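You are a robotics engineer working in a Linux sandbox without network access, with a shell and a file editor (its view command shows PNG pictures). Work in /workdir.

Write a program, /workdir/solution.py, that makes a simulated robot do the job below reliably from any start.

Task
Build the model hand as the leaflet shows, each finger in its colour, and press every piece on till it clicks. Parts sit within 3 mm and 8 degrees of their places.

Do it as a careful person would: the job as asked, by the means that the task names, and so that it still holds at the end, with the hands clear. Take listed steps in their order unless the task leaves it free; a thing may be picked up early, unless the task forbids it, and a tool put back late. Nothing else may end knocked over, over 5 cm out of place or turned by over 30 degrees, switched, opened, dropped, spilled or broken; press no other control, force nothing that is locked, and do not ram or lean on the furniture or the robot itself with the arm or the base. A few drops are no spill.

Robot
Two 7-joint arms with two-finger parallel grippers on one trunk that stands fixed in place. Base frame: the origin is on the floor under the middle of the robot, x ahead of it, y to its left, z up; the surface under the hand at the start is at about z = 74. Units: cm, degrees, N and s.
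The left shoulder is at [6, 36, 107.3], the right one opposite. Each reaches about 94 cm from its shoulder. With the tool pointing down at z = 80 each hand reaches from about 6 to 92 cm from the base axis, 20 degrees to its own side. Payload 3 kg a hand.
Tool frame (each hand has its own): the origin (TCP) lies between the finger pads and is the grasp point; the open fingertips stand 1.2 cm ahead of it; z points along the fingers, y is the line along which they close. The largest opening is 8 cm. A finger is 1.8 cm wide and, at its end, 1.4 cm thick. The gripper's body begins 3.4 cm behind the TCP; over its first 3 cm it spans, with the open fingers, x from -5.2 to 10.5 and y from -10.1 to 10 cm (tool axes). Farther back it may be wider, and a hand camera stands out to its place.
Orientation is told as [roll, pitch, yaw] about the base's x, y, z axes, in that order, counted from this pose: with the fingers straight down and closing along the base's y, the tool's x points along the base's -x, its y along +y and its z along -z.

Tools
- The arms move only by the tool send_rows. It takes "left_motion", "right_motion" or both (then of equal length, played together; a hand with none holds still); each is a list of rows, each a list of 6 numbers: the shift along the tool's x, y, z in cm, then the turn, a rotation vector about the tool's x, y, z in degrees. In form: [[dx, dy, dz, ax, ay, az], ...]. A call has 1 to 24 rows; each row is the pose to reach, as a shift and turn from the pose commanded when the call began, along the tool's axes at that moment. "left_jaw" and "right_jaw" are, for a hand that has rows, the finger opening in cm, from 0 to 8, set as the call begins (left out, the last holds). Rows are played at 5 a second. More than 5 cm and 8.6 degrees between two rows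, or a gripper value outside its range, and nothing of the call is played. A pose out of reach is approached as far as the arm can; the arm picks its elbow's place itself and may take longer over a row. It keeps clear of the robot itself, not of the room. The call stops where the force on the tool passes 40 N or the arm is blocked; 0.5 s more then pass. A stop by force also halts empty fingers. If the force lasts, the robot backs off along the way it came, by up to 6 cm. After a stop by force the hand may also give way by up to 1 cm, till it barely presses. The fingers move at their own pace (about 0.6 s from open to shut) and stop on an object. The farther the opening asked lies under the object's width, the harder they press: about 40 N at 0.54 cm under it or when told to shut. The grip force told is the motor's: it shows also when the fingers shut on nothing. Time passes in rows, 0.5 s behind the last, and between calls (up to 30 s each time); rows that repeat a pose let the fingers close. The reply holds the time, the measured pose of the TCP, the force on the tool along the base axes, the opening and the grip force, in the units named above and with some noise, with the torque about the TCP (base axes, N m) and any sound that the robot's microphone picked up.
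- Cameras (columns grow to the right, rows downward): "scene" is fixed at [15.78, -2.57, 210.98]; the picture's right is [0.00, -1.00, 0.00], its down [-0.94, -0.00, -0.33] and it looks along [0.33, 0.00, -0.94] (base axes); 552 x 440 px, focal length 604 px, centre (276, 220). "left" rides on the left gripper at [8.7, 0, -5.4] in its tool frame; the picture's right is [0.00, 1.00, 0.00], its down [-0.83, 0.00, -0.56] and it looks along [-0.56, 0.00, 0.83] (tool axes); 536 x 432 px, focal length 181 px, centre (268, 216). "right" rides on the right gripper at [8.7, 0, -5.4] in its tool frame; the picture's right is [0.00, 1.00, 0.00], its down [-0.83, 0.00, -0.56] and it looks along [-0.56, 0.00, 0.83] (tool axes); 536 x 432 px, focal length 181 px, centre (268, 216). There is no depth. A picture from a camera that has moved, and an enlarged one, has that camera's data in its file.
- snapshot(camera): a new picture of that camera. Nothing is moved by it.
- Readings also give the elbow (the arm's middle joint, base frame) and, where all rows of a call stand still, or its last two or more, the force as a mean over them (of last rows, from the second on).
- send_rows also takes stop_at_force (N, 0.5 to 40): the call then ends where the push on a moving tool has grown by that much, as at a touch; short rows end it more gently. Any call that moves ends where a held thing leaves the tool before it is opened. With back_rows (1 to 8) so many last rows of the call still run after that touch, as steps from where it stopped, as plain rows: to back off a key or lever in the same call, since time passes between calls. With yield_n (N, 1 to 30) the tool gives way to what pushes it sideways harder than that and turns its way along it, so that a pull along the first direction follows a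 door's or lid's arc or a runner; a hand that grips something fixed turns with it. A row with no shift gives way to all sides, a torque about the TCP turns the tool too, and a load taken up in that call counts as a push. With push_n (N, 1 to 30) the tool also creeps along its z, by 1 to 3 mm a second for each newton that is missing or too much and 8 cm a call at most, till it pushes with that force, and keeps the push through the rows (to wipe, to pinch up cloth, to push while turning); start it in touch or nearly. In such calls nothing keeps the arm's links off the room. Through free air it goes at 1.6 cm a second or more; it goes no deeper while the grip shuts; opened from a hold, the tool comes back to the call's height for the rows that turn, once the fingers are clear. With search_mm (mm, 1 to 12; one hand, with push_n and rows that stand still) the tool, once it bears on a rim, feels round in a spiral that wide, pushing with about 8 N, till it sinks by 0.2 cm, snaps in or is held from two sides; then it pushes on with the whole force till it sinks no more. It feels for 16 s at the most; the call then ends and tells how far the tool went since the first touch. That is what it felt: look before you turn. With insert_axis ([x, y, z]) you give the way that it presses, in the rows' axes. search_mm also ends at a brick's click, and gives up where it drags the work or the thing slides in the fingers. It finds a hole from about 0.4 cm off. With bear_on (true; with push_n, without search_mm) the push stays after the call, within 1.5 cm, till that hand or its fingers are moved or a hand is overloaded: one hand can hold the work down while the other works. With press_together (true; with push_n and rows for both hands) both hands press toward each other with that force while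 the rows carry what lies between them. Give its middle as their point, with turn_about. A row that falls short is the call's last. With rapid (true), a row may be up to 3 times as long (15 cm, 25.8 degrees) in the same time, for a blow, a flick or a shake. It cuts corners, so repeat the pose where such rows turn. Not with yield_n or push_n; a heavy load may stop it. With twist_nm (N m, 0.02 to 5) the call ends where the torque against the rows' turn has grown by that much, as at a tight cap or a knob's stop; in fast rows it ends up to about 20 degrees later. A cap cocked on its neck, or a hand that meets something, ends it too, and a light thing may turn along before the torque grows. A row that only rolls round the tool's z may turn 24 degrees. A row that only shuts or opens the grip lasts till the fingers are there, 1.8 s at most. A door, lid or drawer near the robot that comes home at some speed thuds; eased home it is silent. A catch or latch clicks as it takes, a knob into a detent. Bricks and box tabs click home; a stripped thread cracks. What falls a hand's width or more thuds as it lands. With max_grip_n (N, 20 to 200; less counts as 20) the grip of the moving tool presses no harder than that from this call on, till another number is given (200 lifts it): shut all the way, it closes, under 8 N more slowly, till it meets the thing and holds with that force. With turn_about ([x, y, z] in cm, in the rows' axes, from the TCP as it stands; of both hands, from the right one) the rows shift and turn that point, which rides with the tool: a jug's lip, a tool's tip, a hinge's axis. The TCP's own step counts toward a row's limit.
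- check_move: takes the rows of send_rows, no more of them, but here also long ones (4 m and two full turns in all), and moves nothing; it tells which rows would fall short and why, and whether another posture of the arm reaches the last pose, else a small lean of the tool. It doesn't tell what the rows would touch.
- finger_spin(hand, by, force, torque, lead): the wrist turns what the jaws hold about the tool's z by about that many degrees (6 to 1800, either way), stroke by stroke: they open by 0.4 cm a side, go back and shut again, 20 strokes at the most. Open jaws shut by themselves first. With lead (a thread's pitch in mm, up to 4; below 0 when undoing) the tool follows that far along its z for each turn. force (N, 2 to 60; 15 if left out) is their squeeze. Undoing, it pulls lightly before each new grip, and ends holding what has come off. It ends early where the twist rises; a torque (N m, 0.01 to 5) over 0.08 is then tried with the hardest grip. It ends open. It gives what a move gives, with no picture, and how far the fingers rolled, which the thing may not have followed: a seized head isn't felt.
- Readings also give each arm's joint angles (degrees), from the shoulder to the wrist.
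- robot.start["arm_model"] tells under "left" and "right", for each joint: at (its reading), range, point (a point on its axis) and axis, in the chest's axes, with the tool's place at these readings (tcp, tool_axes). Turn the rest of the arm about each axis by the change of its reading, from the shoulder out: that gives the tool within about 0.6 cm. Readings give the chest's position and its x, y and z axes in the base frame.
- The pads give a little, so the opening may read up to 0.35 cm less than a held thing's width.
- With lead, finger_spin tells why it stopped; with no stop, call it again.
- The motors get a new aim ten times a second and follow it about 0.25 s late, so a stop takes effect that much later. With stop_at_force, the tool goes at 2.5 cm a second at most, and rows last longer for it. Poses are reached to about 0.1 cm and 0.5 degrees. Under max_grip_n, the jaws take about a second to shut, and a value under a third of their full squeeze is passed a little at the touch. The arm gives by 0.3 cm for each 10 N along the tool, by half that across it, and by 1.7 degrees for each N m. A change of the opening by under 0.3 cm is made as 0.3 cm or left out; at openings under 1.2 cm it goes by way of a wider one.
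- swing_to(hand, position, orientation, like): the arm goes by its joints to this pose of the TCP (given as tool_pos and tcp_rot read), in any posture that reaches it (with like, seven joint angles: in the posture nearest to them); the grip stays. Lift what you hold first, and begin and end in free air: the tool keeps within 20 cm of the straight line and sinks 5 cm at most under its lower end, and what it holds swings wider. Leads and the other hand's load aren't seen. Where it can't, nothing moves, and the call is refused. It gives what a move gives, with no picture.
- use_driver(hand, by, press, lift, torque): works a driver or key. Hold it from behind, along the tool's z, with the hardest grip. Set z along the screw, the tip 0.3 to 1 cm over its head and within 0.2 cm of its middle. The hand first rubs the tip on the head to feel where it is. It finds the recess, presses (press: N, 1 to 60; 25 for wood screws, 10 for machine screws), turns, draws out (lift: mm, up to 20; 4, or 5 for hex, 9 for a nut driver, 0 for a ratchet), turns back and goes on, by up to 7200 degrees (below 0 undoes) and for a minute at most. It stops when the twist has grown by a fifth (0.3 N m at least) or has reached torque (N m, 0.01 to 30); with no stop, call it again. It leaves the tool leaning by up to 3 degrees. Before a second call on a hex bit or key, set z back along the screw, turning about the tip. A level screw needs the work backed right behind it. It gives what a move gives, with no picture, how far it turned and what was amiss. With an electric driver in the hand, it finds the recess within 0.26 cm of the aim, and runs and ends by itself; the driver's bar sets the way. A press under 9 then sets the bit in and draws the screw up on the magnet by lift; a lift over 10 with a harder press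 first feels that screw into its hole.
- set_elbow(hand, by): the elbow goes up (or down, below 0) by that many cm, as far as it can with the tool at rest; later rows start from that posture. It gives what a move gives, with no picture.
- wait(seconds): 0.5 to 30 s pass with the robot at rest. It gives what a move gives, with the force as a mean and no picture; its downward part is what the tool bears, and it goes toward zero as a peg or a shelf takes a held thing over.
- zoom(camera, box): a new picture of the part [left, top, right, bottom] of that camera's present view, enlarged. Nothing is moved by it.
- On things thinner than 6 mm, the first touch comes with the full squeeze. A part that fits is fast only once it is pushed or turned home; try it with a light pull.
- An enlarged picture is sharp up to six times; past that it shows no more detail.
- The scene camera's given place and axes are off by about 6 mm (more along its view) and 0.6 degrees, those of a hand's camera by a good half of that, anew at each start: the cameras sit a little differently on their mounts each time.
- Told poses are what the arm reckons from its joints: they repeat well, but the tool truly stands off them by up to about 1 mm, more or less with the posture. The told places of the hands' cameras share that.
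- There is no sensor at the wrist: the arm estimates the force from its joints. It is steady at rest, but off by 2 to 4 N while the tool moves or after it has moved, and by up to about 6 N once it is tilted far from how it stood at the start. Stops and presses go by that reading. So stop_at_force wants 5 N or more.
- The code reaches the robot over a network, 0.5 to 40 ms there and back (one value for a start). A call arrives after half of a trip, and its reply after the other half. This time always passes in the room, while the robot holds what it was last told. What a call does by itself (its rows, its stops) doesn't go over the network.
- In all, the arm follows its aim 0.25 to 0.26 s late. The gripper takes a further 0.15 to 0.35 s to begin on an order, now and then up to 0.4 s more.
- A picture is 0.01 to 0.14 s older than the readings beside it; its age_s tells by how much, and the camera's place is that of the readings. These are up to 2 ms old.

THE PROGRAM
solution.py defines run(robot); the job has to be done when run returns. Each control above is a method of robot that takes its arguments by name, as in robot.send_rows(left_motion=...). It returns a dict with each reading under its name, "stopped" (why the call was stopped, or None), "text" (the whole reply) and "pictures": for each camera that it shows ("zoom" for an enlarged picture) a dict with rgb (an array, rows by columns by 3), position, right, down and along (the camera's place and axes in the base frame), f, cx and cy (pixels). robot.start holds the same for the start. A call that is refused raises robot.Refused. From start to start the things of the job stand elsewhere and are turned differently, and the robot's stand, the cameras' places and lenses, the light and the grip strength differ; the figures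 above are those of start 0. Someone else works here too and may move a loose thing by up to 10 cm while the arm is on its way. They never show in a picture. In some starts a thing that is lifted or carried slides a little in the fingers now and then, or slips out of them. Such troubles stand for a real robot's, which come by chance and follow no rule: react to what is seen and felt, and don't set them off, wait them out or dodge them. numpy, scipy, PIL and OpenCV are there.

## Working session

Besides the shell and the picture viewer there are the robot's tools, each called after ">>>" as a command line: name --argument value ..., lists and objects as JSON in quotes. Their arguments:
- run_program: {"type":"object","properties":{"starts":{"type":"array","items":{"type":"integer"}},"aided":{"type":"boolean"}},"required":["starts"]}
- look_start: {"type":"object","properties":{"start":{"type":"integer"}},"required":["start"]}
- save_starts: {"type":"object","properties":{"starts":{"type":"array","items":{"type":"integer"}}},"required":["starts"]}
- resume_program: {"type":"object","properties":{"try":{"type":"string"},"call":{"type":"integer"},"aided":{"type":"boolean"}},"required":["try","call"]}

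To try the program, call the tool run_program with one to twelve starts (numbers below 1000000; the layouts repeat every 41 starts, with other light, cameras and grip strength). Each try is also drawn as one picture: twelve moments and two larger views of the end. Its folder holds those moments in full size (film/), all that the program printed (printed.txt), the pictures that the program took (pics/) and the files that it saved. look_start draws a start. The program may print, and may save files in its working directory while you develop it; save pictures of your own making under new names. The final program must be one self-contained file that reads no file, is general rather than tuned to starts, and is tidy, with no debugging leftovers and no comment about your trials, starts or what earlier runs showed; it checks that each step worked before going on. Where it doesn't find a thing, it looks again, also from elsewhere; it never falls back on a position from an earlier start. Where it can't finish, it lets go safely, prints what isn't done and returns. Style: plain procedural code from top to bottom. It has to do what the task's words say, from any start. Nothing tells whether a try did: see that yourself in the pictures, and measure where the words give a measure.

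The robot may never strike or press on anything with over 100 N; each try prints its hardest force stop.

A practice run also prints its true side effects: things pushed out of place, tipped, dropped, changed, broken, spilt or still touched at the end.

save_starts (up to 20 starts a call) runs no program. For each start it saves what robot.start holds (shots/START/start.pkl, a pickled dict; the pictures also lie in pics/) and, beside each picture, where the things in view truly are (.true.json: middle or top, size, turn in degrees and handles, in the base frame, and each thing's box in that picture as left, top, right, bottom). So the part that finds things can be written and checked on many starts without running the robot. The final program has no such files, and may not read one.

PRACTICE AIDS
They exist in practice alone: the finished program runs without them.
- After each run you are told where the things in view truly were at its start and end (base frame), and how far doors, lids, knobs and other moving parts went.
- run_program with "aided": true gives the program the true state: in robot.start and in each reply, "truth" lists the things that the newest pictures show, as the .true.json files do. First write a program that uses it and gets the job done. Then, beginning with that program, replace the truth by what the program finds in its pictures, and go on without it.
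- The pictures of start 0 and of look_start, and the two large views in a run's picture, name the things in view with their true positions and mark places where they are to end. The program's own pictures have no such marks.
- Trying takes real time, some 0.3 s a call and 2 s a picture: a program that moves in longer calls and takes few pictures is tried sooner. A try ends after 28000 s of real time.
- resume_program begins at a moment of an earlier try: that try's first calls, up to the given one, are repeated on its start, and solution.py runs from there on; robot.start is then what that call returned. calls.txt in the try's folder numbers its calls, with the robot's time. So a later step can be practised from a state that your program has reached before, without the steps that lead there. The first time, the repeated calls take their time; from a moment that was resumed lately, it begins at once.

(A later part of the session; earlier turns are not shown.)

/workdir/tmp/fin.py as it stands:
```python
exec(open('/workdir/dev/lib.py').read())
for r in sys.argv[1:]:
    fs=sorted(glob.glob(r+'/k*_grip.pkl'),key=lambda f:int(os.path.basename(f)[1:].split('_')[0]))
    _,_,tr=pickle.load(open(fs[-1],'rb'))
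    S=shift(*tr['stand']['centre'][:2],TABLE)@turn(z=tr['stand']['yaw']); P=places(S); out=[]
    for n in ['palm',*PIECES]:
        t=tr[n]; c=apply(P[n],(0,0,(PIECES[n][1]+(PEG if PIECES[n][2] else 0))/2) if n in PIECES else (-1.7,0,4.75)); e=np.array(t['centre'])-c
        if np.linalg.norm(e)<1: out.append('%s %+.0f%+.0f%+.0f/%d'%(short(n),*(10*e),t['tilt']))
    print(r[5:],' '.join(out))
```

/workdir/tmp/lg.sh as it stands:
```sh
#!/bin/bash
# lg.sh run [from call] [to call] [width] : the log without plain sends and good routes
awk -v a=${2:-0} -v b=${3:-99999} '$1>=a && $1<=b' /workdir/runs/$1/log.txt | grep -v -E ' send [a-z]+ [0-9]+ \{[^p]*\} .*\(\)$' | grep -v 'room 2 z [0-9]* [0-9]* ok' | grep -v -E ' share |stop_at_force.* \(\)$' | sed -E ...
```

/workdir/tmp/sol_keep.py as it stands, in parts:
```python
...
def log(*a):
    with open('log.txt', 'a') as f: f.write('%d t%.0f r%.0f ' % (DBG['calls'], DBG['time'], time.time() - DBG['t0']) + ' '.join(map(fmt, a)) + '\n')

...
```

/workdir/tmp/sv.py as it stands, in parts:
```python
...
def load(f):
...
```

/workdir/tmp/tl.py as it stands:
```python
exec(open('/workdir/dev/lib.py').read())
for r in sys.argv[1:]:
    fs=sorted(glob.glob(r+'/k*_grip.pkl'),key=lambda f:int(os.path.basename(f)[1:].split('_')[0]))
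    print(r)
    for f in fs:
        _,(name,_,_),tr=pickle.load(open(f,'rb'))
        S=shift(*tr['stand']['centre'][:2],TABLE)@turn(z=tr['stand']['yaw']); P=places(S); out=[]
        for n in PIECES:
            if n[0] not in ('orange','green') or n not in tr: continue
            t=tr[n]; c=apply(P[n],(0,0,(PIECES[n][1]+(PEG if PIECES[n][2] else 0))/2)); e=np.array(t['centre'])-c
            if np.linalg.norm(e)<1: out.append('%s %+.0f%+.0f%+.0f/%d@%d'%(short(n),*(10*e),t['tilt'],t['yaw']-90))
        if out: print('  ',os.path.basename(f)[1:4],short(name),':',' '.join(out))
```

```bash
cd /workdir; python tmp/fin.py runs/033_start82 runs/034_start95 runs/035_start91 runs/037_* runs/038_start22* runs/038_start23*
```

```text
033_start82 palm -0-0+0/0 rk +1-0+0/2 rt +2-0+2/1 ok +0-1+0/0 yk +0-0+0/1 gk +1+0+0/0 bk +1+1+0/1 om +0-1+0/0 ym +0+1+0/1 gm +1+0+0/1 bm +2+1+2/2 ot +0-1+0/0 yt +0+1+1/0 gt +1-1+2/0
034_start95 palm -0-0+0/0 rk -0-0+0/0 rt -0-0+0/0 ok +0+0+0/1 yk +0-0+0/1 gk +1-1+0/1 bk +1-0+0/0 om +0+0+0/1 ym +0-0+0/1 gm +1-1+0/1 bm +1-0+0/0 ot +1+0+0/1 yt +0+1+1/0 gt +2-1-0/0
035_start91 palm -0-0+0/0 rk -0-0+0/1 rt -0-0+0/1 ok +0-1+0/2 yk +0+1+0/1 gk +1+0+0/1 bk +1+1+0/1 om +0-2+0/2 ym +0+1+0/1 gm +2+0+0/2 bm +1+1+0/1 ot +1-2+0/1 yt +0+1+1/0 gt +2+0-0/1
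037_start112 palm +0+0+0/0 rk +1+0+0/1 rt +1-1+0/1 ok +1-1+0/3 yk +1+0+0/1 gk +1-1+0/2 bk +0+0+0/2 om +2-2+0/3 ym +1+0+0/1 gm +2-2+0/2 bm +1-1+0/1 ot +2-3+1/0 yt +1+1+1/1 gt +3-2-0/0
037_start159 palm +0+0+0/0 rk +0-1+0/0 rt +0-1+0/0 ok +1-1+0/1 yk -1+0+0/1 gk +1+0+0/1 bk +0+0+0/1 om +1-1+0/1 ym +0+0+0/1 gm +1+0+0/1 bm +0+0+0/1 ot +1-1+0/0 yt +0+0+1/0 gt +1+0-0/0
037_start96 palm +0+0+0/0 rk +0+0+0/1 rt +0+0+0/1 ok +1+0+0/1 yk +0+0+0/1 gk +1+0+0/2 bk +0+0+0/2 om +1+0+0/1 ym +0+1+0/1 gm +2-1+0/2 bm +1+0+0/1 ot +1+1+0/0 yt +0+1+1/0 gt +2-1-0/0
038_start223 palm -0+0+0/0 rk -0+1+0/0 rt -0+1+0/0 ok -1+1+0/1 yk -1+0+0/0 gk -0-0+0/1 bk +1-1+0/1 om +0+1+0/1 ym +0+0+0/1 gm +1-1+0/1 bm +1-1+0/2 ot +0-0+0/0 yt +0+0+1/1 gt +1-1-0/1
038_start227 palm +0+0+0/0 rk -0+0+0/0 rt -0+0+0/0 ok +0+0+0/2 yk +0+0+0/0 gk +0-1+0/2 bk +0+0+0/2 om +1-1+0/2 ym +0+0+0/0 gm +1-1+0/2 bm +1+0+0/1 ot +1-1+0/0 yt +0+0+1/0 gt +1-1-0/1
038_start228 palm -0-0+0/0 rk -0-0+0/1 rt -0-0+0/1 ok +0+0+0/2 yk +0-0+0/1 gk +1-1+0/3 bk +1-0+0/1 om +1+0+0/2 ym +1-0+0/1 gm +2-3+0/3 bm +1+1+0/1 ot +1+1+0/2 yt +1-0+1/0 gt +3-3+1/1
038_start236 palm +0+0+0/0 rk +0-1+0/1 rt +0-1+0/1 ok +0+0+0/1 yk +1+0+0/1 gk +0+0+0/0 bk +1-0+0/1 om +0-1+0/1 ym +1+1+0/1 gm +0+0+0/0 bm -0+1+0/1 ot +0-1+0/0 yt +1+1+1/1 gt +0+0-0/0
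038_start238 palm +0+0+0/0 rk +0+0+0/1 rt +0+0+0/1 ok +1-1+0/2 yk +0+0+0/1 gk +1-1+0/2 bk +0+0+0/2 om +2-1+0/2 ym +0+1+0/1 gm +2-1+0/3 bm +1+0+0/1 ot +2-2+0/0 yt +0+1+1/0 gt +2-2-0/1
```

```bash
cd /workdir; python tmp/tl.py runs/037_start112 runs/038_start228 | cut -c1-200; bash tmp/lg.sh 038_start228 0 9999 200 | grep -E 'pressed|lowered| grip | sight' | tail -42
```

```text
runs/037_start112
   218 yk : ok -0+0+0/1@21
   255 gk : ok +1+0+0/1@21
   313 bk : ok +1+0+0/1@21 gk +1-1+0/1@-183
   347 om : ok +1+0+0/1@21 gk +1-1+0/1@-183
   384 ym : ok +1-1+0/2@21 gk +1-1+0/1@-183 om +1-2+1/1@18
   417 gm : ok +1-1+0/2@21 gk +1-1+0/1@-183 om +1-2+1/1@18
   498 bm : ok +1-1+0/2@21 gk +1-1+0/2@-182 om +1-1+1/1@18 gm +2-1+0/1@-177
   536 ot : ok +1-1+0/2@21 gk +1-1+0/2@-182 om +1-1+1/1@18 gm +2-1+0/1@-177
   569 yt : ok +1-1+0/3@21 gk +1-1+0/1@-182 om +2-3+0/3@18 gm +2-1+0/1@-177 ot +2-3+1/1@14
   602 gt : ok +1-1+0/3@21 gk +1-1+0/1@-182 om +2-2+0/3@18 gm +2-1+0/1@-177 ot +2-3+1/0@14
   635 bt : ok +1-1+0/3@21 gk +1-1+0/2@-182 om +2-2+0/3@18 gm +2-2+0/2@-177 ot +2-3+1/0@14 gt +3-2-0/0@-165
runs/038_start228
   511 yk : ok +1+1+0/0@-25
   568 gk : ok +1+1+0/0@-25
   599 bk : ok +0-1+0/0@-25 gk +2-2+2/5@-224
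   632 om : ok +0-1+0/0@-25 gk +2-2+2/4@-224
   665 ym : ok +0-1+0/1@-25 gk +2-2+2/4@-224 om +0+0+0/2@-33
   770 gm : ok +0-1+0/1@-25 gk +2-2+2/4@-224 om +0+0+0/1@-33
   847 bm : ok +0-1+0/1@-25 gk +2-1+1/4@-224 om +0+0+0/1@-33 gm +3-2+0/1@-145
   907 ot : ok +0-1+0/1@-25 gk +2-1+1/4@-224 om +0+0+0/1@-33 gm +3-2+0/2@-145
   912 ot : ok +0-1+0/1@-25 gk +2-1+1/4@-224 om +0+0+0/1@-33 gm +3-2+0/2@-145
   948 yt : ok +0+0+0/2@-25 gk +2-1+1/4@-224 om +1+0+0/2@-33 gm +3-2+0/2@-145 ot +2+1+0/2@-204
   980 gt : ok +0+0+0/2@-25 gk +2-1+1/4@-224 om +1+0+0/2@-33 gm +3-2+0/2@-145 ot +1+1+0/2@-204
   104 bt : ok +0+0+0/2@-25 gk +1-1+0/3@-224 om +1+0+0/2@-33 gm +2-3+0/3@-145 ot +1+1+0/2@-204 gt +3-3+1/1@-183
634 t832 r1141 lowered 0 0 [0.01 -0.01 0.06]
635 t834 r1146 pressed (orange middle) (150 -70) [0.05 0.08 -0.16] True
660 t873 r1189 sight 0.28 [0. -0.08 -0.19] [0. 0.01 -0.01] ((stand [47.9 -6.13 77.61] 0 0 err [-0.1 -0.03 -0.19] -1.00 0))
665 t877 r1196 sight 0.58 [0.04 -0.01 -0.05] [-0. 0. -0.01] ((stand [47.94 -6.14 77.75] 0 0 err [-0.06 -0.04 -0.05] -1.00 0))
665 t877 r1197 grip (yellow middle) 0.76 1 [-0.02 0. -0. ] [-0. -0.51 0. ] ((ym [46.68 -6.06 97.04] 90 1 err [-0.12 -0.06 0.04] -91.00 1))
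667 t881 r1204 lowered 0 0 [-0.03 -0.05 0.1 ]
668 t883 r1210 pressed (yellow middle) (180 44) [0.09 -0.09 -0.14] True
766 t1005 r1353 sight 0.54 [-0. 0.04 -0.22] [0. -0.04 0.01] ((stand [47.81 -6.27 77.58] -1 0 err [-0.19 -0.17 -0.22] -1.00 0))
770 t1009 r1363 sight 0.54 [0.15 0. -0.07] [0.03 0. 0. ] ((stand [47.96 -6.27 77.73] -1 0 err [-0.04 -0.17 -0.07] -1.00 0))
770 t1009 r1363 grip (green middle) 0.77 1 [-0.08 -0. -0.05] [-0.01 -0.62 0.01] ((gm [48.95 -6.31 96.36] 90 1 err [-0.15 -0.01 0.06] -55.00 1))
772 t1012 r1378 lowered 0 0 [0.02 0.01 0.11]
773 t1015 r1387 pressed (green middle) (179 44) [0.15 -0.06 -0.11] True
843 t1098 r1513 sight 0.32 [0.01 0.28 -0.05] [0. 0.01 0. ] ((stand [47.88 -6. 77.75] -1 0 err [-0.12 0.1 -0.05] -1.00 0))
847 t1101 r1522 sight 0.50 [0.1 -0.02 -0.12] [-0.01 -0. 0. ] ((stand [47.98 -6.02 77.68] -1 0 err [-0.02 0.08 -0.12] -1.00 0))
847 t1101 r1522 grip (blue middle) 0.75 1 [0.26 -0. -0.06] [0. -0.15 0. ] ((bm [51.25 -6.34 94.86] -86 0 err [-0.05 0.06 0.16] -166.00 1))
849 t1105 r1532 lowered 0 0 [0.04 -0.01 0.48]
850 t1107 r1540 pressed (blue middle) (-1 -70) [0.06 0.01 -0.09] True
903 t1193 r1664 sight 0.24 [0. -0.19 -0.23] [0. -0.01 -0.03] ((stand [47.97 -6.18 77.58] -1 0 err [-0.03 -0.08 -0.22] -1.00 0))
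907 t1196 r1670 sight 0.54 [-0.01 0.01 -0.11] [-0.02 -0. -0.02] ((stand [47.96 -6.17 77.69] -1 0 err [-0.04 -0.07 -0.11] -1.00 0))
907 t1196 r1670 grip (orange tip) 0.85 1 [-0.26 0. 0.27] [-0. -6.06 -0. ] ((ot [44.22 -5.92 98.12] 90 6 err [-0.08 0.08 0.12] -114.00 6))
912 t1199 r1677 sight 0.53 [-0.01 0.01 -0.1 ] [-0.02 -0. -0.01] ((stand [47.96 -6.17 77.7 ] -1 0 err [-0.04 -0.07 -0.1 ] -1.00 0))
912 t1199 r1677 grip (orange tip) 0.83 1 [-0.01 0. 0.02] [-0.01 -0.7 0. ] ((ot [44.51 -6.15 98.08] 100 1 err [-0.09 0.05 0.18] -114.00 0))
914 t1202 r1687 lowered 0 0 [0.09 0.01 0.7 ]
916 t1206 r1696 lowered 0 1 [0.03 -0.17 0.73]
918 t1209 r1707 lowered 0 -1 [0.03 0.18 0.09]
919 t1211 r1716 pressed (orange tip) (179 38) [0.17 0.26 -0.23] True
944 t1248 r1767 sight 0.16 [0. 0.03 0.12] [0. 0.04 -0.01] ((stand [47.96 -6.15 77.93] -1 0 err [-0.04 -0.05 0.13] -1.00 0))
948 t1251 r1774 sight 0.58 [0.06 0.01 -0.14] [0. -0. -0.01] ((stand [48.02 -6.18 77.66] -1 0 err [0.02 -0.08 -0.14] -1.00 0))
948 t1251 r1774 grip (yellow tip) 0.76 1 [-0.18 -0. 0.06] [0. 1.19 -0.01] ((yt [46.64 -6.1 99.27] -79 1 err [-0.16 0.1 0.07] -87.00 2))
950 t1255 r1787 lowered 0 0 [0.01 0.05 0.06]
951 t1257 r1798 pressed (yellow tip) (179 67) [-0.01 0.15 -0.21] True
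975 t1285 r1834 sight 0.39 [-0. 0.01 -0.2 ] [-0. 0. -0.01] ((stand [48.02 -6.16 77.6 ] -1 0 err [0.02 -0.06 -0.2 ] -1.00 0))
980 t1290 r1845 sight 0.52 [0.07 0.01 -0.2 ] [0.04 -0. -0.01] ((stand [48.09 -6.15 77.6 ] -1 0 err [0.09 -0.05 -0.2 ] -1.00 0))
980 t1290 r1845 grip (green tip) 0.82 1 [-0.06 -0. -0.16] [0. 2.77 -0. ] ((gt [49.14 -6.21 98.41] 265 3 err [-0.16 -0.01 0.21] -92.00 2))
982 t1293 r1855 lowered 0 0 [-0. -0.07 0.8 ]
984 t1297 r1868 lowered 0 1 [-0.06 -0.21 0.07]
985 t1299 r1877 pressed (green tip) (179 48) [0.06 -0.27 -0.11] True
1042 t1365 r1977 sight 0.61 [0.01 0.19 -0.22] [0. -0. -0.05] ((stand [47.78 -6. 77.59] -1 0 err [-0.22 0.1 -0.21] -1.00 0))
1046 t1369 r1984 sight 0.52 [0.22 -0. 0.01] [-0. 0. 0.] ((stand [48. -6.01 77.81] -1 0 err [-0. 0.09 0.01] -1.00 0))
1046 t1369 r1984 grip (blue tip) 0.82 1 [-0.03 0. 0.02] [0. 2.35 0. ] ((bt [51.21 -6.16 96.37] -87 2 err [-0.09 0.04 0.07] 92.00 1))
1048 t1373 r1998 lowered 0 0 [0.04 -0.02 -0.1 ]
1049 t1375 r2007 pressed (blue tip) (179 47) [0.19 0.12 -0.32] True
```

```bash
cd /workdir; ls start0/pics runs/038_start228 | head -60; ls runs/038_start228/film; cat start0/pics/000_scene.json | head -30; ls shots/0 shots/0/pics; python -c "
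import json;d=json.load(open('shots/0/pics/000_scene.true.json'));print(json.dumps(d)[:2500])"
```

```text
runs/038_start228:
c01.pkl
c02.pkl
c03.pkl
c04.pkl
c05.pkl
c06.pkl
c07.pkl
c08.pkl
c09.pkl
c10.pkl
c11.pkl
c12.pkl
c13.pkl
c14.pkl
c15.pkl
c16.pkl
calls.txt
film
film.png
first.pkl
k025_survey.pkl
k032_inspect.pkl
k055_inspect.pkl
k070_inspect.pkl
k096_stand.pkl
k1022_survey.pkl
k1029_inspect.pkl
k1042_stand.pkl
k1046_grip.pkl
k1046_stand.pkl
k104_grip.pkl
k104_stand.pkl
k140_survey.pkl
k148_inspect.pkl
k158_stand.pkl
k162_grip.pkl
k162_stand.pkl
k195_survey.pkl
k203_inspect.pkl
k239_survey.pkl
k247_inspect.pkl
k272_stand.pkl
k277_grip.pkl
k277_stand.pkl
k297_inspect.pkl
k312_stand.pkl
k316_grip.pkl
k316_stand.pkl
k330_inspect.pkl
k349_inspect.pkl
k360_stand.pkl
k365_grip.pkl
k365_stand.pkl
k383_inspect.pkl
k408_survey.pkl
k416_inspect.pkl
k428_stand.pkl
k432_grip.pkl
k432_stand.pkl
00_0s.png
01_49s.png
02_99s.png
03_145s.png
04_215s.png
05_338s.png
06_468s.png
07_718s.png
08_848s.png
09_990s.png
10_1223s.png
11_1385s.png
{"position": [15.78, -2.57, 210.98], "right": [0.0039, -1.0, 0.0], "down": [-0.9446, -0.0037, -0.3282], "along": [0.3282, 0.0013, -0.9446], "f": 604.4, "cx": 276.0, "cy": 220.0, "age_s": 0.047}shots/0:
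pics
start.pkl

shots/0/pics:
000_left.json
000_left.png
000_left.true.json
000_right.json
000_right.png
000_right.true.json
000_scene.json
000_scene.png
000_scene.true.json
{"time_s": 0.0, "things": [{"name": "wrist stand", "centre": [55.3, -4.6, 77.8], "size": [14.0, 10.0, 7.6], "yaw": -148.0, "tilt": 0, "foot_top_z": [74.0, 81.6], "box": [258, 208, 325, 280]}, {"name": "printed palm", "centre": [88.6, -25.2, 75.2], "size": [12.6, 2.4, 9.5], "yaw": 135.0, "tilt": 90, "foot_top_z": [74.0, 76.4], "box": [348, 98, 398, 141]}, {"name": "red knuckle joint", "centre": [62.1, 34.4, 75.0], "size": [2.2, 2.1, 3.9], "yaw": 57.0, "tilt": 89, "foot_top_z": [74.0, 76.1], "box": [120, 209, 134, 223]}, {"name": "red finger tip", "centre": [73.3, -7.9, 74.9], "size": [2.0, 1.9, 3.0], "yaw": 170.0, "tilt": 92, "foot_top_z": [73.6, 76.3], "box": [299, 168, 312, 178]}, {"name": "orange knuckle joint", "centre": [76.1, 7.8, 74.9], "size": [2.0, 1.9, 4.5], "yaw": -56.0, "tilt": 90, "foot_top_z": [74.0, 75.9], "box": [233, 152, 247, 169]}, {"name": "orange finger joint", "centre": [68.4, -2.7, 74.9], "size": [1.8, 1.8, 3.2], "yaw": 2.0, "tilt": 89, "foot_top_z": [74.0, 75.8], "box": [277, 188, 290, 195]}, {"name": "orange finger tip", "centre": [73.0, 16.3, 74.8], "size": [1.7, 1.6, 2.4], "yaw": -172.0, "tilt": 92, "foot_top_z": [73.9, 75.6]}, {"name": "yellow knuckle joint", "centre": [60.5, -17.9, 74.9], "size": [2.0, 1.9, 4.9], "yaw": 86.0, "tilt": 90, "foot_top_z": [74.0, 75.9], "box": [343, 213, 351, 234]}, {"name": "yellow finger joint", "centre": [78.0, 14.1, 74.9], "size": [1.8, 1.8, 3.5], "yaw": -46.0, "tilt": 89, "foot_top_z": [74.0, 75.8], "box": [215, 149, 221, 160]}, {"name": "yellow finger tip", "centre": [69.9, -15.9, 74.8], "size": [1.7, 1.6, 2.5], "yaw": -98.0, "tilt": 92,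 "foot_top_z": [73.9, 75.6], "box": [335, 180, 342, 191]}, {"name": "green knuckle joint", "centre": [50.5, -22.6, 74.9], "size": [2.0, 1.9, 4.6], "yaw": -157.0, "tilt": 90, "foot_top_z": [74.0, 75.9], "box": [359, 257, 379, 270]}, {"name": "green finger joint", "centre": [51.9, 24.9, 74.9], "size": [1.8, 1.8, 3.3], "yaw": 142.0, "tilt": 89, "foot_top_z": [74.0, 75.8], "box": [159, 251, 172, 263]}, {"name": "green finger tip", "centre": [70.6, 10.4, 74.8], "size": [1.7, 1.6, 2.4], "yaw": -73.0, "tilt": 92, "foot_top_z": [73.9, 75.6], "box": [225, 177, 234, 187]}, {"name": "blue knuckle joint", "centre": [75.8, -13.9, 74.9], "size": [1.9, 1.8, 3.9], "yaw": 118.0, "tilt": 89, "foot_top_z": [74.0, 75.8], "box": [325, 156, 336, 172]}, {"name": "blue finger joint", "centre": [55.8, -39.3, 74.8], "size": [1.7, 1.7, 2.9], "yaw": 149.0, "tilt": 89, "foot_top_z": [74.0, 
```

View /workdir/start0/pics/000_scene.png

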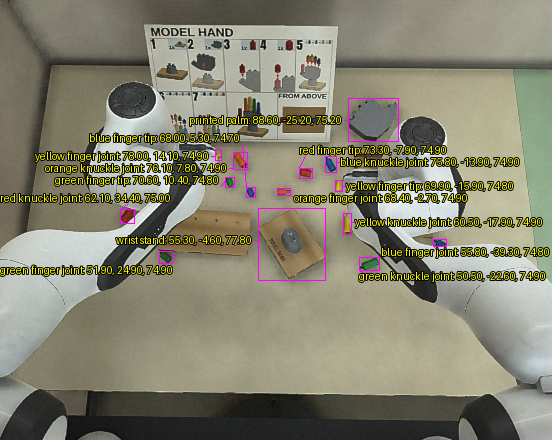

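```bash
cd /workdir; cat > tmp/pa.py <<'E'
import re,sys,numpy as np
np.set_printoptions(precision=2,suppress=True)
for r in sys.argv[1:]:
    out=[]
    for l in open(r+'/log.txt'):
        w=l.split()
        vec=lambda s:np.array(list(map(float,re.search(r'\[([^\]]*)\]',s).group(1).split())))
        if w[3]=='sight' and 'err' in l: se=vec(l.split('err')[1])
        if w[3]=='grip' and 'err' in l: pe=vec(l.split('err')[1])
        if w[3]=='pressed' and 'True' in l and 'tip' in l and 'red' not in l:
            d=se-pe; p=vec(l)
            out.append('%s T%+.1f%+.1f end%+.1f%+.1f'%(w[4][1],10*d[0],10*d[1],10*(d+p)[0],10*(d+p)[1]))
    print(r[5:],' | '.join(out))
E
python tmp/pa.py runs/033_start82 runs/034_start95 runs/035_start91 runs/037_* runs/038_start22* runs/038_start23*; tail -30 runs/038_start228/printed.txt | cut -c1-300
```

```text
033_start82 o T+0.3+0.0 end+0.6-1.0 | y T+0.0+0.1 end+0.3+1.4 | g T+1.5+0.3 end+1.3+0.1 | b T+1.1+0.6 end+2.0-0.5
034_start95 o T-0.2-0.5 end+0.9-0.3 | y T+0.1-0.9 end+0.7-0.1 | g T+1.0-0.2 end+1.7-1.2 | b T-0.2-0.3 end+0.8+0.9
035_start91 o T-0.6+1.8 end-0.6+0.7 | y T+0.9-0.1 end+1.0+1.0 | g T+0.4-2.0 end+1.6-0.4 | b T+0.9-0.2 end+1.5+0.1
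037_start112 o T+1.8-2.4 end+2.1-4.5 | y T+2.0-0.7 end+2.7+0.1 | g T+0.2-2.4 end+1.8-3.6 | b T+1.1-0.5 end+2.2-1.8
037_start159 o T+0.5-0.2 end+0.9-1.3 | y T+0.7-0.2 end+1.1+0.3 | g T+0.5-0.4 end+0.5+0.3 | b T-0.2+0.5 end+0.4-0.6
037_start96 o T+2.1+1.3 end+2.0+2.2 | y T+0.2-0.4 end+0.7+2.2 | g T+1.0-1.1 end+2.1-1.2 | b T+0.3+0.0 end+0.9-1.1
038_start223 o T-0.9+0.4 end-0.5-0.2 | y T+0.1-1.6 end+1.0-0.9 | g T-0.1+0.3 end+0.5-0.5 | b T+0.1-0.1 end+0.5-1.0
038_start227 o T+0.7+0.1 end+1.5-1.0 | y T+1.4-0.6 end+0.9+0.3 | g T+0.9-0.6 end+2.1-1.1 | b T+0.2+0.3 end+1.0-0.6
038_start228 o T+0.5-1.2 end+2.2+1.4 | y T+1.8-1.8 end+1.7-0.3 | g T+2.5-0.4 end+3.1-3.1 | b T+0.9+0.5 end+2.8+1.7
038_start236 o T-0.1-0.3 end+0.6-1.1 | y T+0.0-1.1 end+0.7+0.2 | g T-0.1+1.1 end+0.3+0.2 | b T+0.7+1.0 end+0.6-0.4
038_start238 o T+1.6-1.5 end+2.0-2.7 | y T+0.4-0.5 end+0.8+0.7 | g T+0.9-0.7 end+1.8-1.8 | b T+0.8+0.8 end+2.0-0.1
palm: it doesn't show in the fingers as it should
palm: it doesn't show in the fingers as it should
palm: it slipped out of the fingers
orange knuckle: it is not where it was seen
yellow knuckle: it slipped out of the fingers
green middle: it slipped out of the fingers
blue middle: it slipped out of the fingers
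blue tip: it is not where it was seen
The model hand is built.
```

```bash
cd /workdir; cat dev/lib.py | head -60; cat tmp/fake.py
```

```text
import glob,pickle,sys,time,json,os
def log(*a): LOG.append(a)
LOG=[]
src=''.join(open(f).read() for f in sorted(glob.glob(os.environ.get('SRC','/workdir/dev')+'/p[0-9]_*.py')))
exec(compile(src,'sol','exec'),globals())
np.set_printoptions(precision=2,suppress=True,linewidth=170)
def rd_pose(S_,h):
    T=np.eye(4); T[:3,:3]=Rotation.from_euler('xyz',S_[h+'_tcp_rot'],degrees=True).as_matrix(); T=T@DOWN; T[:3,3]=S_[h+'_tool_pos']; return T
def tname(n):
    w=n.split(); return {'wrist':'stand','printed':'palm'}.get(w[0]) or (w[0],'knuckle' if w[1]=='knuckle' else 'tip' if w[2]=='tip' else 'middle')
def true_piece(t):
    n=tname(t['name']); L=PIECES[n][1]+(PEG if PIECES[n][2] else 0)
    return shift(*t['centre'])@turn(z=t['yaw']-90)@turn(y=t['tilt'])@shift(z=-L/2)
def draw(view,rgb,items,col=(255,0,255)):
    im=np.ascontiguousarray(rgb[:,:,::-1]).copy()
    for parts in items:
        P,_=outline(view,parts,600)
        if len(P):
            for u in project(view,P)[0]:
                if abs(u).max()<2000: cv2.circle(im,(int(round(u[0])),int(round(u[1]))),0,col,-1)
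    return im
def mont(ims,cols,out='tmp/a.png',sc=1):
    ims=[cv2.resize(i,None,fx=sc,fy=sc,interpolation=cv2.INTER_AREA) if sc!=1 else i for i in ims]
    while len(ims)%cols: ims.append(ims[0]*0)
    cv2.imwrite('/workdir/'+out,np.vstack([np.hstack(ims[i:i+cols]) for i in range(0,len(ims),cols)]))
def survey_views(s):
    D=pickle.load(open(f'/workdir/runs/014_start{s}/survey.pkl','rb')); cams={}; views=[]
    for h,S_,ps in D['views']:
        if h not in cams:
            v=make_view(ps[0],8,{'mount':MOUNT,'table':np.zeros(2,np.float32)})
            cams[h]={'mount':true_mount(v),'table':np.median(v['chroma'][140:250,130:400].reshape(-1,2),0)}
        for p in ps:
            v=make_view(p,8,cams[h]); v['rgb']=p['rgb']; views.append(v)
    return D,cams,views
def rectify(v,T,xr,yr,s):
    X,Y=np.meshgrid(np.arange(xr[0]*s,xr[1]*s)/s,np.arange(yr[1]*s,yr[0]*s,-1)/s)
    im=sample(np.ascontiguousarray(v['rgb'][:,:,::-1]),project(v,apply(T,np.dstack([X,Y,0*X])))[0])
    for x in range(int(np.ceil(xr[0])),int(xr[1])+1):
        for y in range(int(np.ceil(yr[0])),int(yr[1])+1):
            cv2.circle(im,(int((x-xr[0])*s),int((yr[1]-y)*s)),1 if x%5==0 and y%5==0 else 0,(255,255,0),-1)
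    return im
def report(things,truth):
    """errors against the truth list"""
    out=[];worst=0
    for n,t in truth.items():
        k=tname(n)
        if k not in things: out.append(f'MISSING {k}'); continue
        T=things[k]
        if k=='stand': e=T[:2,3]-t['centre'][:2]; out.append('stand %s %.1f'%(e,wrap(heading(T[:,0])-t['yaw'])))
        elif k=='palm': e=apply(T,(-1.7,0,4.75))-t['centre']; out.append('palm %s yaw %.1f tilt %.1f/%d'%(e,wrap(heading(T[:,0])-t['yaw']),np.degrees(np.arccos(T[2,2])),t['tilt']))
        else:
            L=PIECES[k][1]+(PEG if PIECES[k][2] else 0); e=apply(T,(0,0,L/2))-t['centre']; a=np.degrees(np.arccos(np.clip(T[:3,2]@true_piece(t)[:3,2],-1,1)))
            if np.linalg.norm(e)>0.55 or a>10: out.append('%s %s %s a%.0f t%d/%d'%(*k,e,a,np.degrees(np.arccos(T[2,2])),t['tilt']))
    return ' | '.join(out)

def offline_job(s):
    th,edges=pickle.load(open(f'/workdir/tmp/things{s}.pkl','rb')); S_=pickle.load(open(f'/workdir/shots/{s}/start.pkl','rb'))

    job={'things':th,'edges':edges,'built':[],'failed':[]}
    for h in SIDE: job[h]={'side':SIDE[h],'shoulder':np.array(S_['chest position'])+(6,36*SIDE[h],0),'tool':tool_pose((42,34*SIDE[h],115),0),'load':None,'grip':None,'gap':1.7}
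"""Kinematic stand-in: python tmp/fake.py L... ; perception is replaced by the true poses."""
exec(open('/workdir/dev/lib.py').read())
import traceback,copy
VERB=int(os.environ.get('V',0)); SEED=int(os.environ.get('SEED',0)); STOP=int(os.environ.get('STOP',16))
def fmt(a):
    if isinstance(a,(float,np.floating)): return '%.2f'%a
    if isinstance(a,(list,tuple)): return '('+' '.join(map(fmt,a))+')'
    return str(a).replace('\n',' ')
OUT=[]
def log(*a):
    if VERB>1 or VERB and a[0] not in('send','swung','route','lowered','pressed','picked') or VERB and a[0]=='route' and a[5]==0: print('   ',' '.join(map(fmt,a))[:300],flush=True)
    if a[0]=='plan': W.last=a
    if a[0]=='swing': W.ev.append('sw'+('L' if W.held[a[1]] else '')+('' if a[2]>1.4 else '%.1f'%a[2]))
    if a[0] in('aside','drag','handover'): W.ev.append(a[0]+('(%s %.0f)'%(short(a[1]),a[2]) if a[0]=='aside' else ''))
    if a[0]=='picked' and W.last[2]>330: W.ev.append('cost%.0f'%W.last[2])
    if a[0]=='seat' and 100<a[2]<1e9: W.ev.append('SEAT%.0f'%a[2])
    if a[0]=='site': W.ev.append('site%s'%a[2])
    if a[0]=='TROUBLE': W.ev.append('TROUBLE[%s]'%a[2])
def keep(*a): pass
def show(*a): return ''
def extra(r): return ''
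def surveyed(job): pass
def recorder(r): return r
def resumed(job): W.job=job; return job
def steps_left(job,steps): return steps[:STOP]
def checkpoint(job,steps):
    done=(['stand','palm',*PIECES])[min(STOP,16)-len(steps)-1]
    if W.ev: OUT.append(short(done)+':'+','.join(W.ev))
    W.ev=[]
def stop_here(job):
    if VERB: print(' < '.join(f'{f.name}:{f.lineno}' for f in traceback.extract_tb(sys.exc_info()[2])[::-1]))
    W.troubles+=1
    if W.troubles==1: pickle.dump({k:v for k,v in job.items() if k!='robot'},open(f'/workdir/tmp/trouble{W.L}.pkl','wb'))
    if W.troubles>3: raise SystemExit
class World:
    class Refused(Exception): pass
    def __init__(s,L):
        sc=pickle.load(open(f'/workdir/scenes/{L}.pkl','rb')); s.L=L; s.edges=sc['edges']; s.things=dict(sc['things']); s.ev=[]; s.troubles=0; s.rows=0; s.worst={}
        rng=np.random.default_rng(SEED*100+L)
        for n,t in sc['truth'].items():
            if n in PIECES:
                T=true_piece(t); s.things[n]=raised(T,max(0,TABLE-lowest(T,SHAPES[n])))
            if n=='palm' and abs(wrap(heading(s.things[n][:3,0])-t['yaw']))>90: s.things[n]=s.things[n]@shift(-1.7)@turn(z=180)@shift(1.7)
        if SEED:
            for n in s.things:
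                if n in PIECES or n=='palm':
                    c=middle(n,s.things[n]); s.things[n]=shift(*c)@shift(*rng.normal(0,0.12,2))@turn(z=rng.normal(0,1.5))@shift(*-c)@s.things[n]
        st=sc['start']; s.arm={h:{'side':SIDE[h],'shoulder':np.add(st['chest position'],(6,36*SIDE[h],0))} for h in SIDE}
        s.q={h:np.array(st[h+'_joint angles']) for h in SIDE}; s.gap={h:8.0 for h in SIDE}; s.held={h:None for h in SIDE}
        s.start=dict(s.reply(),**{'chest position':st['chest position']})
        s.start['pictures']={}
        for h in SIDE:
            C=s.tool(h)@MOUNT; s.start['pictures'][h]={'position':C[:3,3],'right':C[:3,0],'down':C[:3,1],'along':C[:3,2]}
    def tool(s,h): return forward(s.arm[h],s.q[h])[0]
    def reply(s,text='',stopped=None):
        r={'text':text,'stopped':stopped}
        for h in SIDE:
            T=s.tool(h); r.update({h+'_tool_pos':T[:3,3],h+'_tcp_rot':Rotation.from_matrix((T@DOWN)[:3,:3]).as_euler('xyz',degrees=True),h+'_joint angles':s.q[h],h+'_finger_gap':s.gap[h]})
        return r
    def poses(s,h,rows): T=s.tool(h); return [T@shift(*r[:3])@turn(*r[3:]) for r in rows]
    def check_move(s,**kw): return {'text':'every row is in reach'}
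    def hit(s,h,qs,tag,touch=False):
        o=OTHER[h]; held=s.held[h]; gone=[x[0] for x in s.held.values() if x]
        names=[n for n in s.things if n not in gone]
        clouds=[apply(s.things[n],CLOUDS[n]) for n in names]; cloud=np.vstack(clouds)
        fing=solids(finger_shape(s.gap[h])); load=held and solids(placed(held[1],SHAPES[held[0]]))
        oc=gripper_cloud(s.tool(o)); ol=limbs_at(s.arm[o],s.q[o])
        for q in qs:
            T=forward(s.arm[h],q)[0]; limbs=limbs_at(s.arm[h],q)
            vals={'body':clearance(cloud,T,BODY,1),'limb':min(cdist(cloud[::3],limbs).min(),limbs[:,2].min()-TABLE,s.edges['left']-limbs[:,1].max()-1)-6,'table':lowest(T,GRIPPER_BODY+finger_shape(s.gap[h]))-TABLE+0.5*touch,
                  'arms':min(cdist(limbs,ol).min()-13,cdist(limbs,oc).min()-6.5,clearance(oc,T,BODY+fing,1))}
            if not touch:
                vals['finger']=clearance(cloud[cloud[:,2]>lowest(T,finger_shape(0))-0.02],T,fing,1)+0.15
                if held: vals['load']=clearance(cloud,T,load,1)+0.3
            for k,v in vals.items():
                if v<0 and not any(e.startswith('HIT '+k) for e in s.ev):
                    near=names[int(np.argmin([clearance(c,T,BODY if k=='body' else fing if k=='finger' else load,5) for c in clouds]))] if k in('body','finger','load') else ''
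                    s.ev.append('HIT %s %.1f %s %s'%(k,v,near and short(near),tag)); log(s.ev[-1],h,T[:3,3],describe(T),q.round(),s.q[o].round(),s.tool(o)[:3,3],describe(s.tool(o)),cdist(limbs,ol).min(),np.unravel_index(cdist(limbs,ol).argmin(),(18,18)),cdist(limbs,oc).min(),clearance(oc,T,BODY+fing,1))
    def send_rows(s,stop_at_force=None,push_n=None,insert_axis=None,**kw):
        h='left' if 'left_motion' in kw else 'right'; rows=np.array([[0]*6]+kw[h+'_motion']); assert len(rows)<=25
        poses=s.poses(h,rows[1:]); text=''; T0=s.tool(h)
        for a,b in zip([T0]+poses,poses):
            d,an=apart(a,b)
            if d>5 or an>8.6: raise s.Refused('row too long %.1f %.1f'%(d,an))
        if h+'_jaw' in kw:
            g=kw[h+'_jaw']
            if g==0:
                s.gap[h]=0
                for n,P in s.things.items():
                    loc=apply(np.linalg.inv(T0)@P,CLOUDS[n]); m=(abs(loc[:,0])<0.9)&(abs(loc[:,1])<3.5)&(abs(loc[:,2]-0.2)<1)
                    if m.sum()>3 and (n in PIECES or n in('palm','stand')) and n==W.last[1]:
                        G=np.linalg.inv(T0)@P; s.gap[h]=np.ptp(loc[m,1])-0.1
                        if n in PIECES and abs(G[1,2])<0.7:
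                            c=middle(n,G); G=shift(c[0],0,c[2])@turning(G[:3,2],G[:3,2]*(1,0,1))@shift(*-c)@G; s.gap[h]=1.85*PIECES[n][0]
                        elif n in PIECES:
                            c=middle(n,G); G=shift(c[0],0,c[2])@turning(G[:3,2],G[:3,2]*(0,1,0))@shift(*-c)@G
                        elif n=='palm' and abs(G[1,1])>0.7:
                            G=turning(G[:3,1],(0,np.sign(G[1,1]),0))@G; G[1,3]=0; s.gap[h]=2.38
                        s.held[h]=(n,G); break
            else:
                if s.held[h] and s.held[h][0] in PIECES:
                    n=s.held[h][0]; P=s.things[n]
                    if 0.1<abs(P[2,2]) and P[2,2]<0.9:
                        c=middle(n,P); s.things[n]=shift(*c[:2],TABLE+PIECES[n][0])@turning(P[:3,2],P[:3,2]*(1,1,0))@shift(*-c)@P
                s.gap[h]=g; s.held[h]=None
        held=s.held[h]
        if stop_at_force and held:
            n,G=held; seat=places(s.things['stand'])[n]
            if n!='stand' and np.linalg.norm((poses[-1]@G-seat)[:2,3])<0.2 and stop_at_force==12: poses=[raised(poses[-1],(seat-poses[-1]@G)[2,3])]; text='snap'
            else: poses[-1]=raised(poses[-1],max(0,TABLE-lowest(poses[-1]@G,SHAPES[n])))
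        elif stop_at_force==7: poses[-1]=raised(poses[-1],0.6)
        qs=track(s.arm[h],s.q[h],poses); s.rows+=len(poses)+3
        fr=[f.name for f in traceback.extract_stack()[-7:-2]]
        if len(poses)>1 or apart(T0,poses[0])[0]>0.01 or h+'_jaw' in kw and kw[h+'_jaw']: s.hit(h,qs,'/'.join(fr[-3:]),touch=bool(push_n or stop_at_force and (held or stop_at_force==7)))
        if qs: s.q[h]=qs[-1]
        if held: s.things[held[0]]=s.tool(h)@held[1]
        if push_n==10: s.things['palm']=shift(*(s.tool(h)-T0)[:2,3])@s.things['palm']
        return s.reply(text)
    def swing_to(s,hand,position,orientation,like):
        s.hit(hand,np.linspace(s.q[hand],like,16),'swing'); s.q[hand]=np.array(like)
        if s.held[hand]: s.things[s.held[hand][0]]=s.tool(hand)@s.held[hand][1]
        return s.reply()
def survey(job):
    stations=STATIONS[job['surveys']%len(STATIONS)]; job['surveys']+=1
    for hand,side in SIDE.items():
        rest(job,OTHER[hand])
        for x,y,slant in stations: travel(job,hand,camera_at((x,side*y,112),180,slant)); jaws(job,hand,8)
    job['edges']=W.edges; job['things']=dict(W.things); note_stand(job,W.things['stand'])
def look(*a): return None
def inspect(job,name,hand,T):
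    close_views(job,hand,T,middle(name,job['things'][name]),6 if name in PIECES else 11); job['things'][name]=W.things[name]
def sight_peg(job,*a): note_stand(job,W.things['stand']); return 1
def measure_grip(job,hand,*a): job[hand]['grip']=W.held[hand][1]
_print=print
if __name__=='__main__':
  for L in map(int,sys.argv[1:]):
    W=World(L); OUT.clear(); t0=time.time()
    import io,contextlib
    try:
        with contextlib.redirect_stdout(sys.stdout if VERB else io.StringIO()): run(W)
    except SystemExit: OUT.append('GAVE UP')
    except Exception: OUT.append('CRASH '+traceback.format_exc()[-600:])
    print(L,'built',len(W.job['built']),'%.0fs'%(time.time()-t0),'|',' | '.join(OUT+W.ev),flush=True)
```

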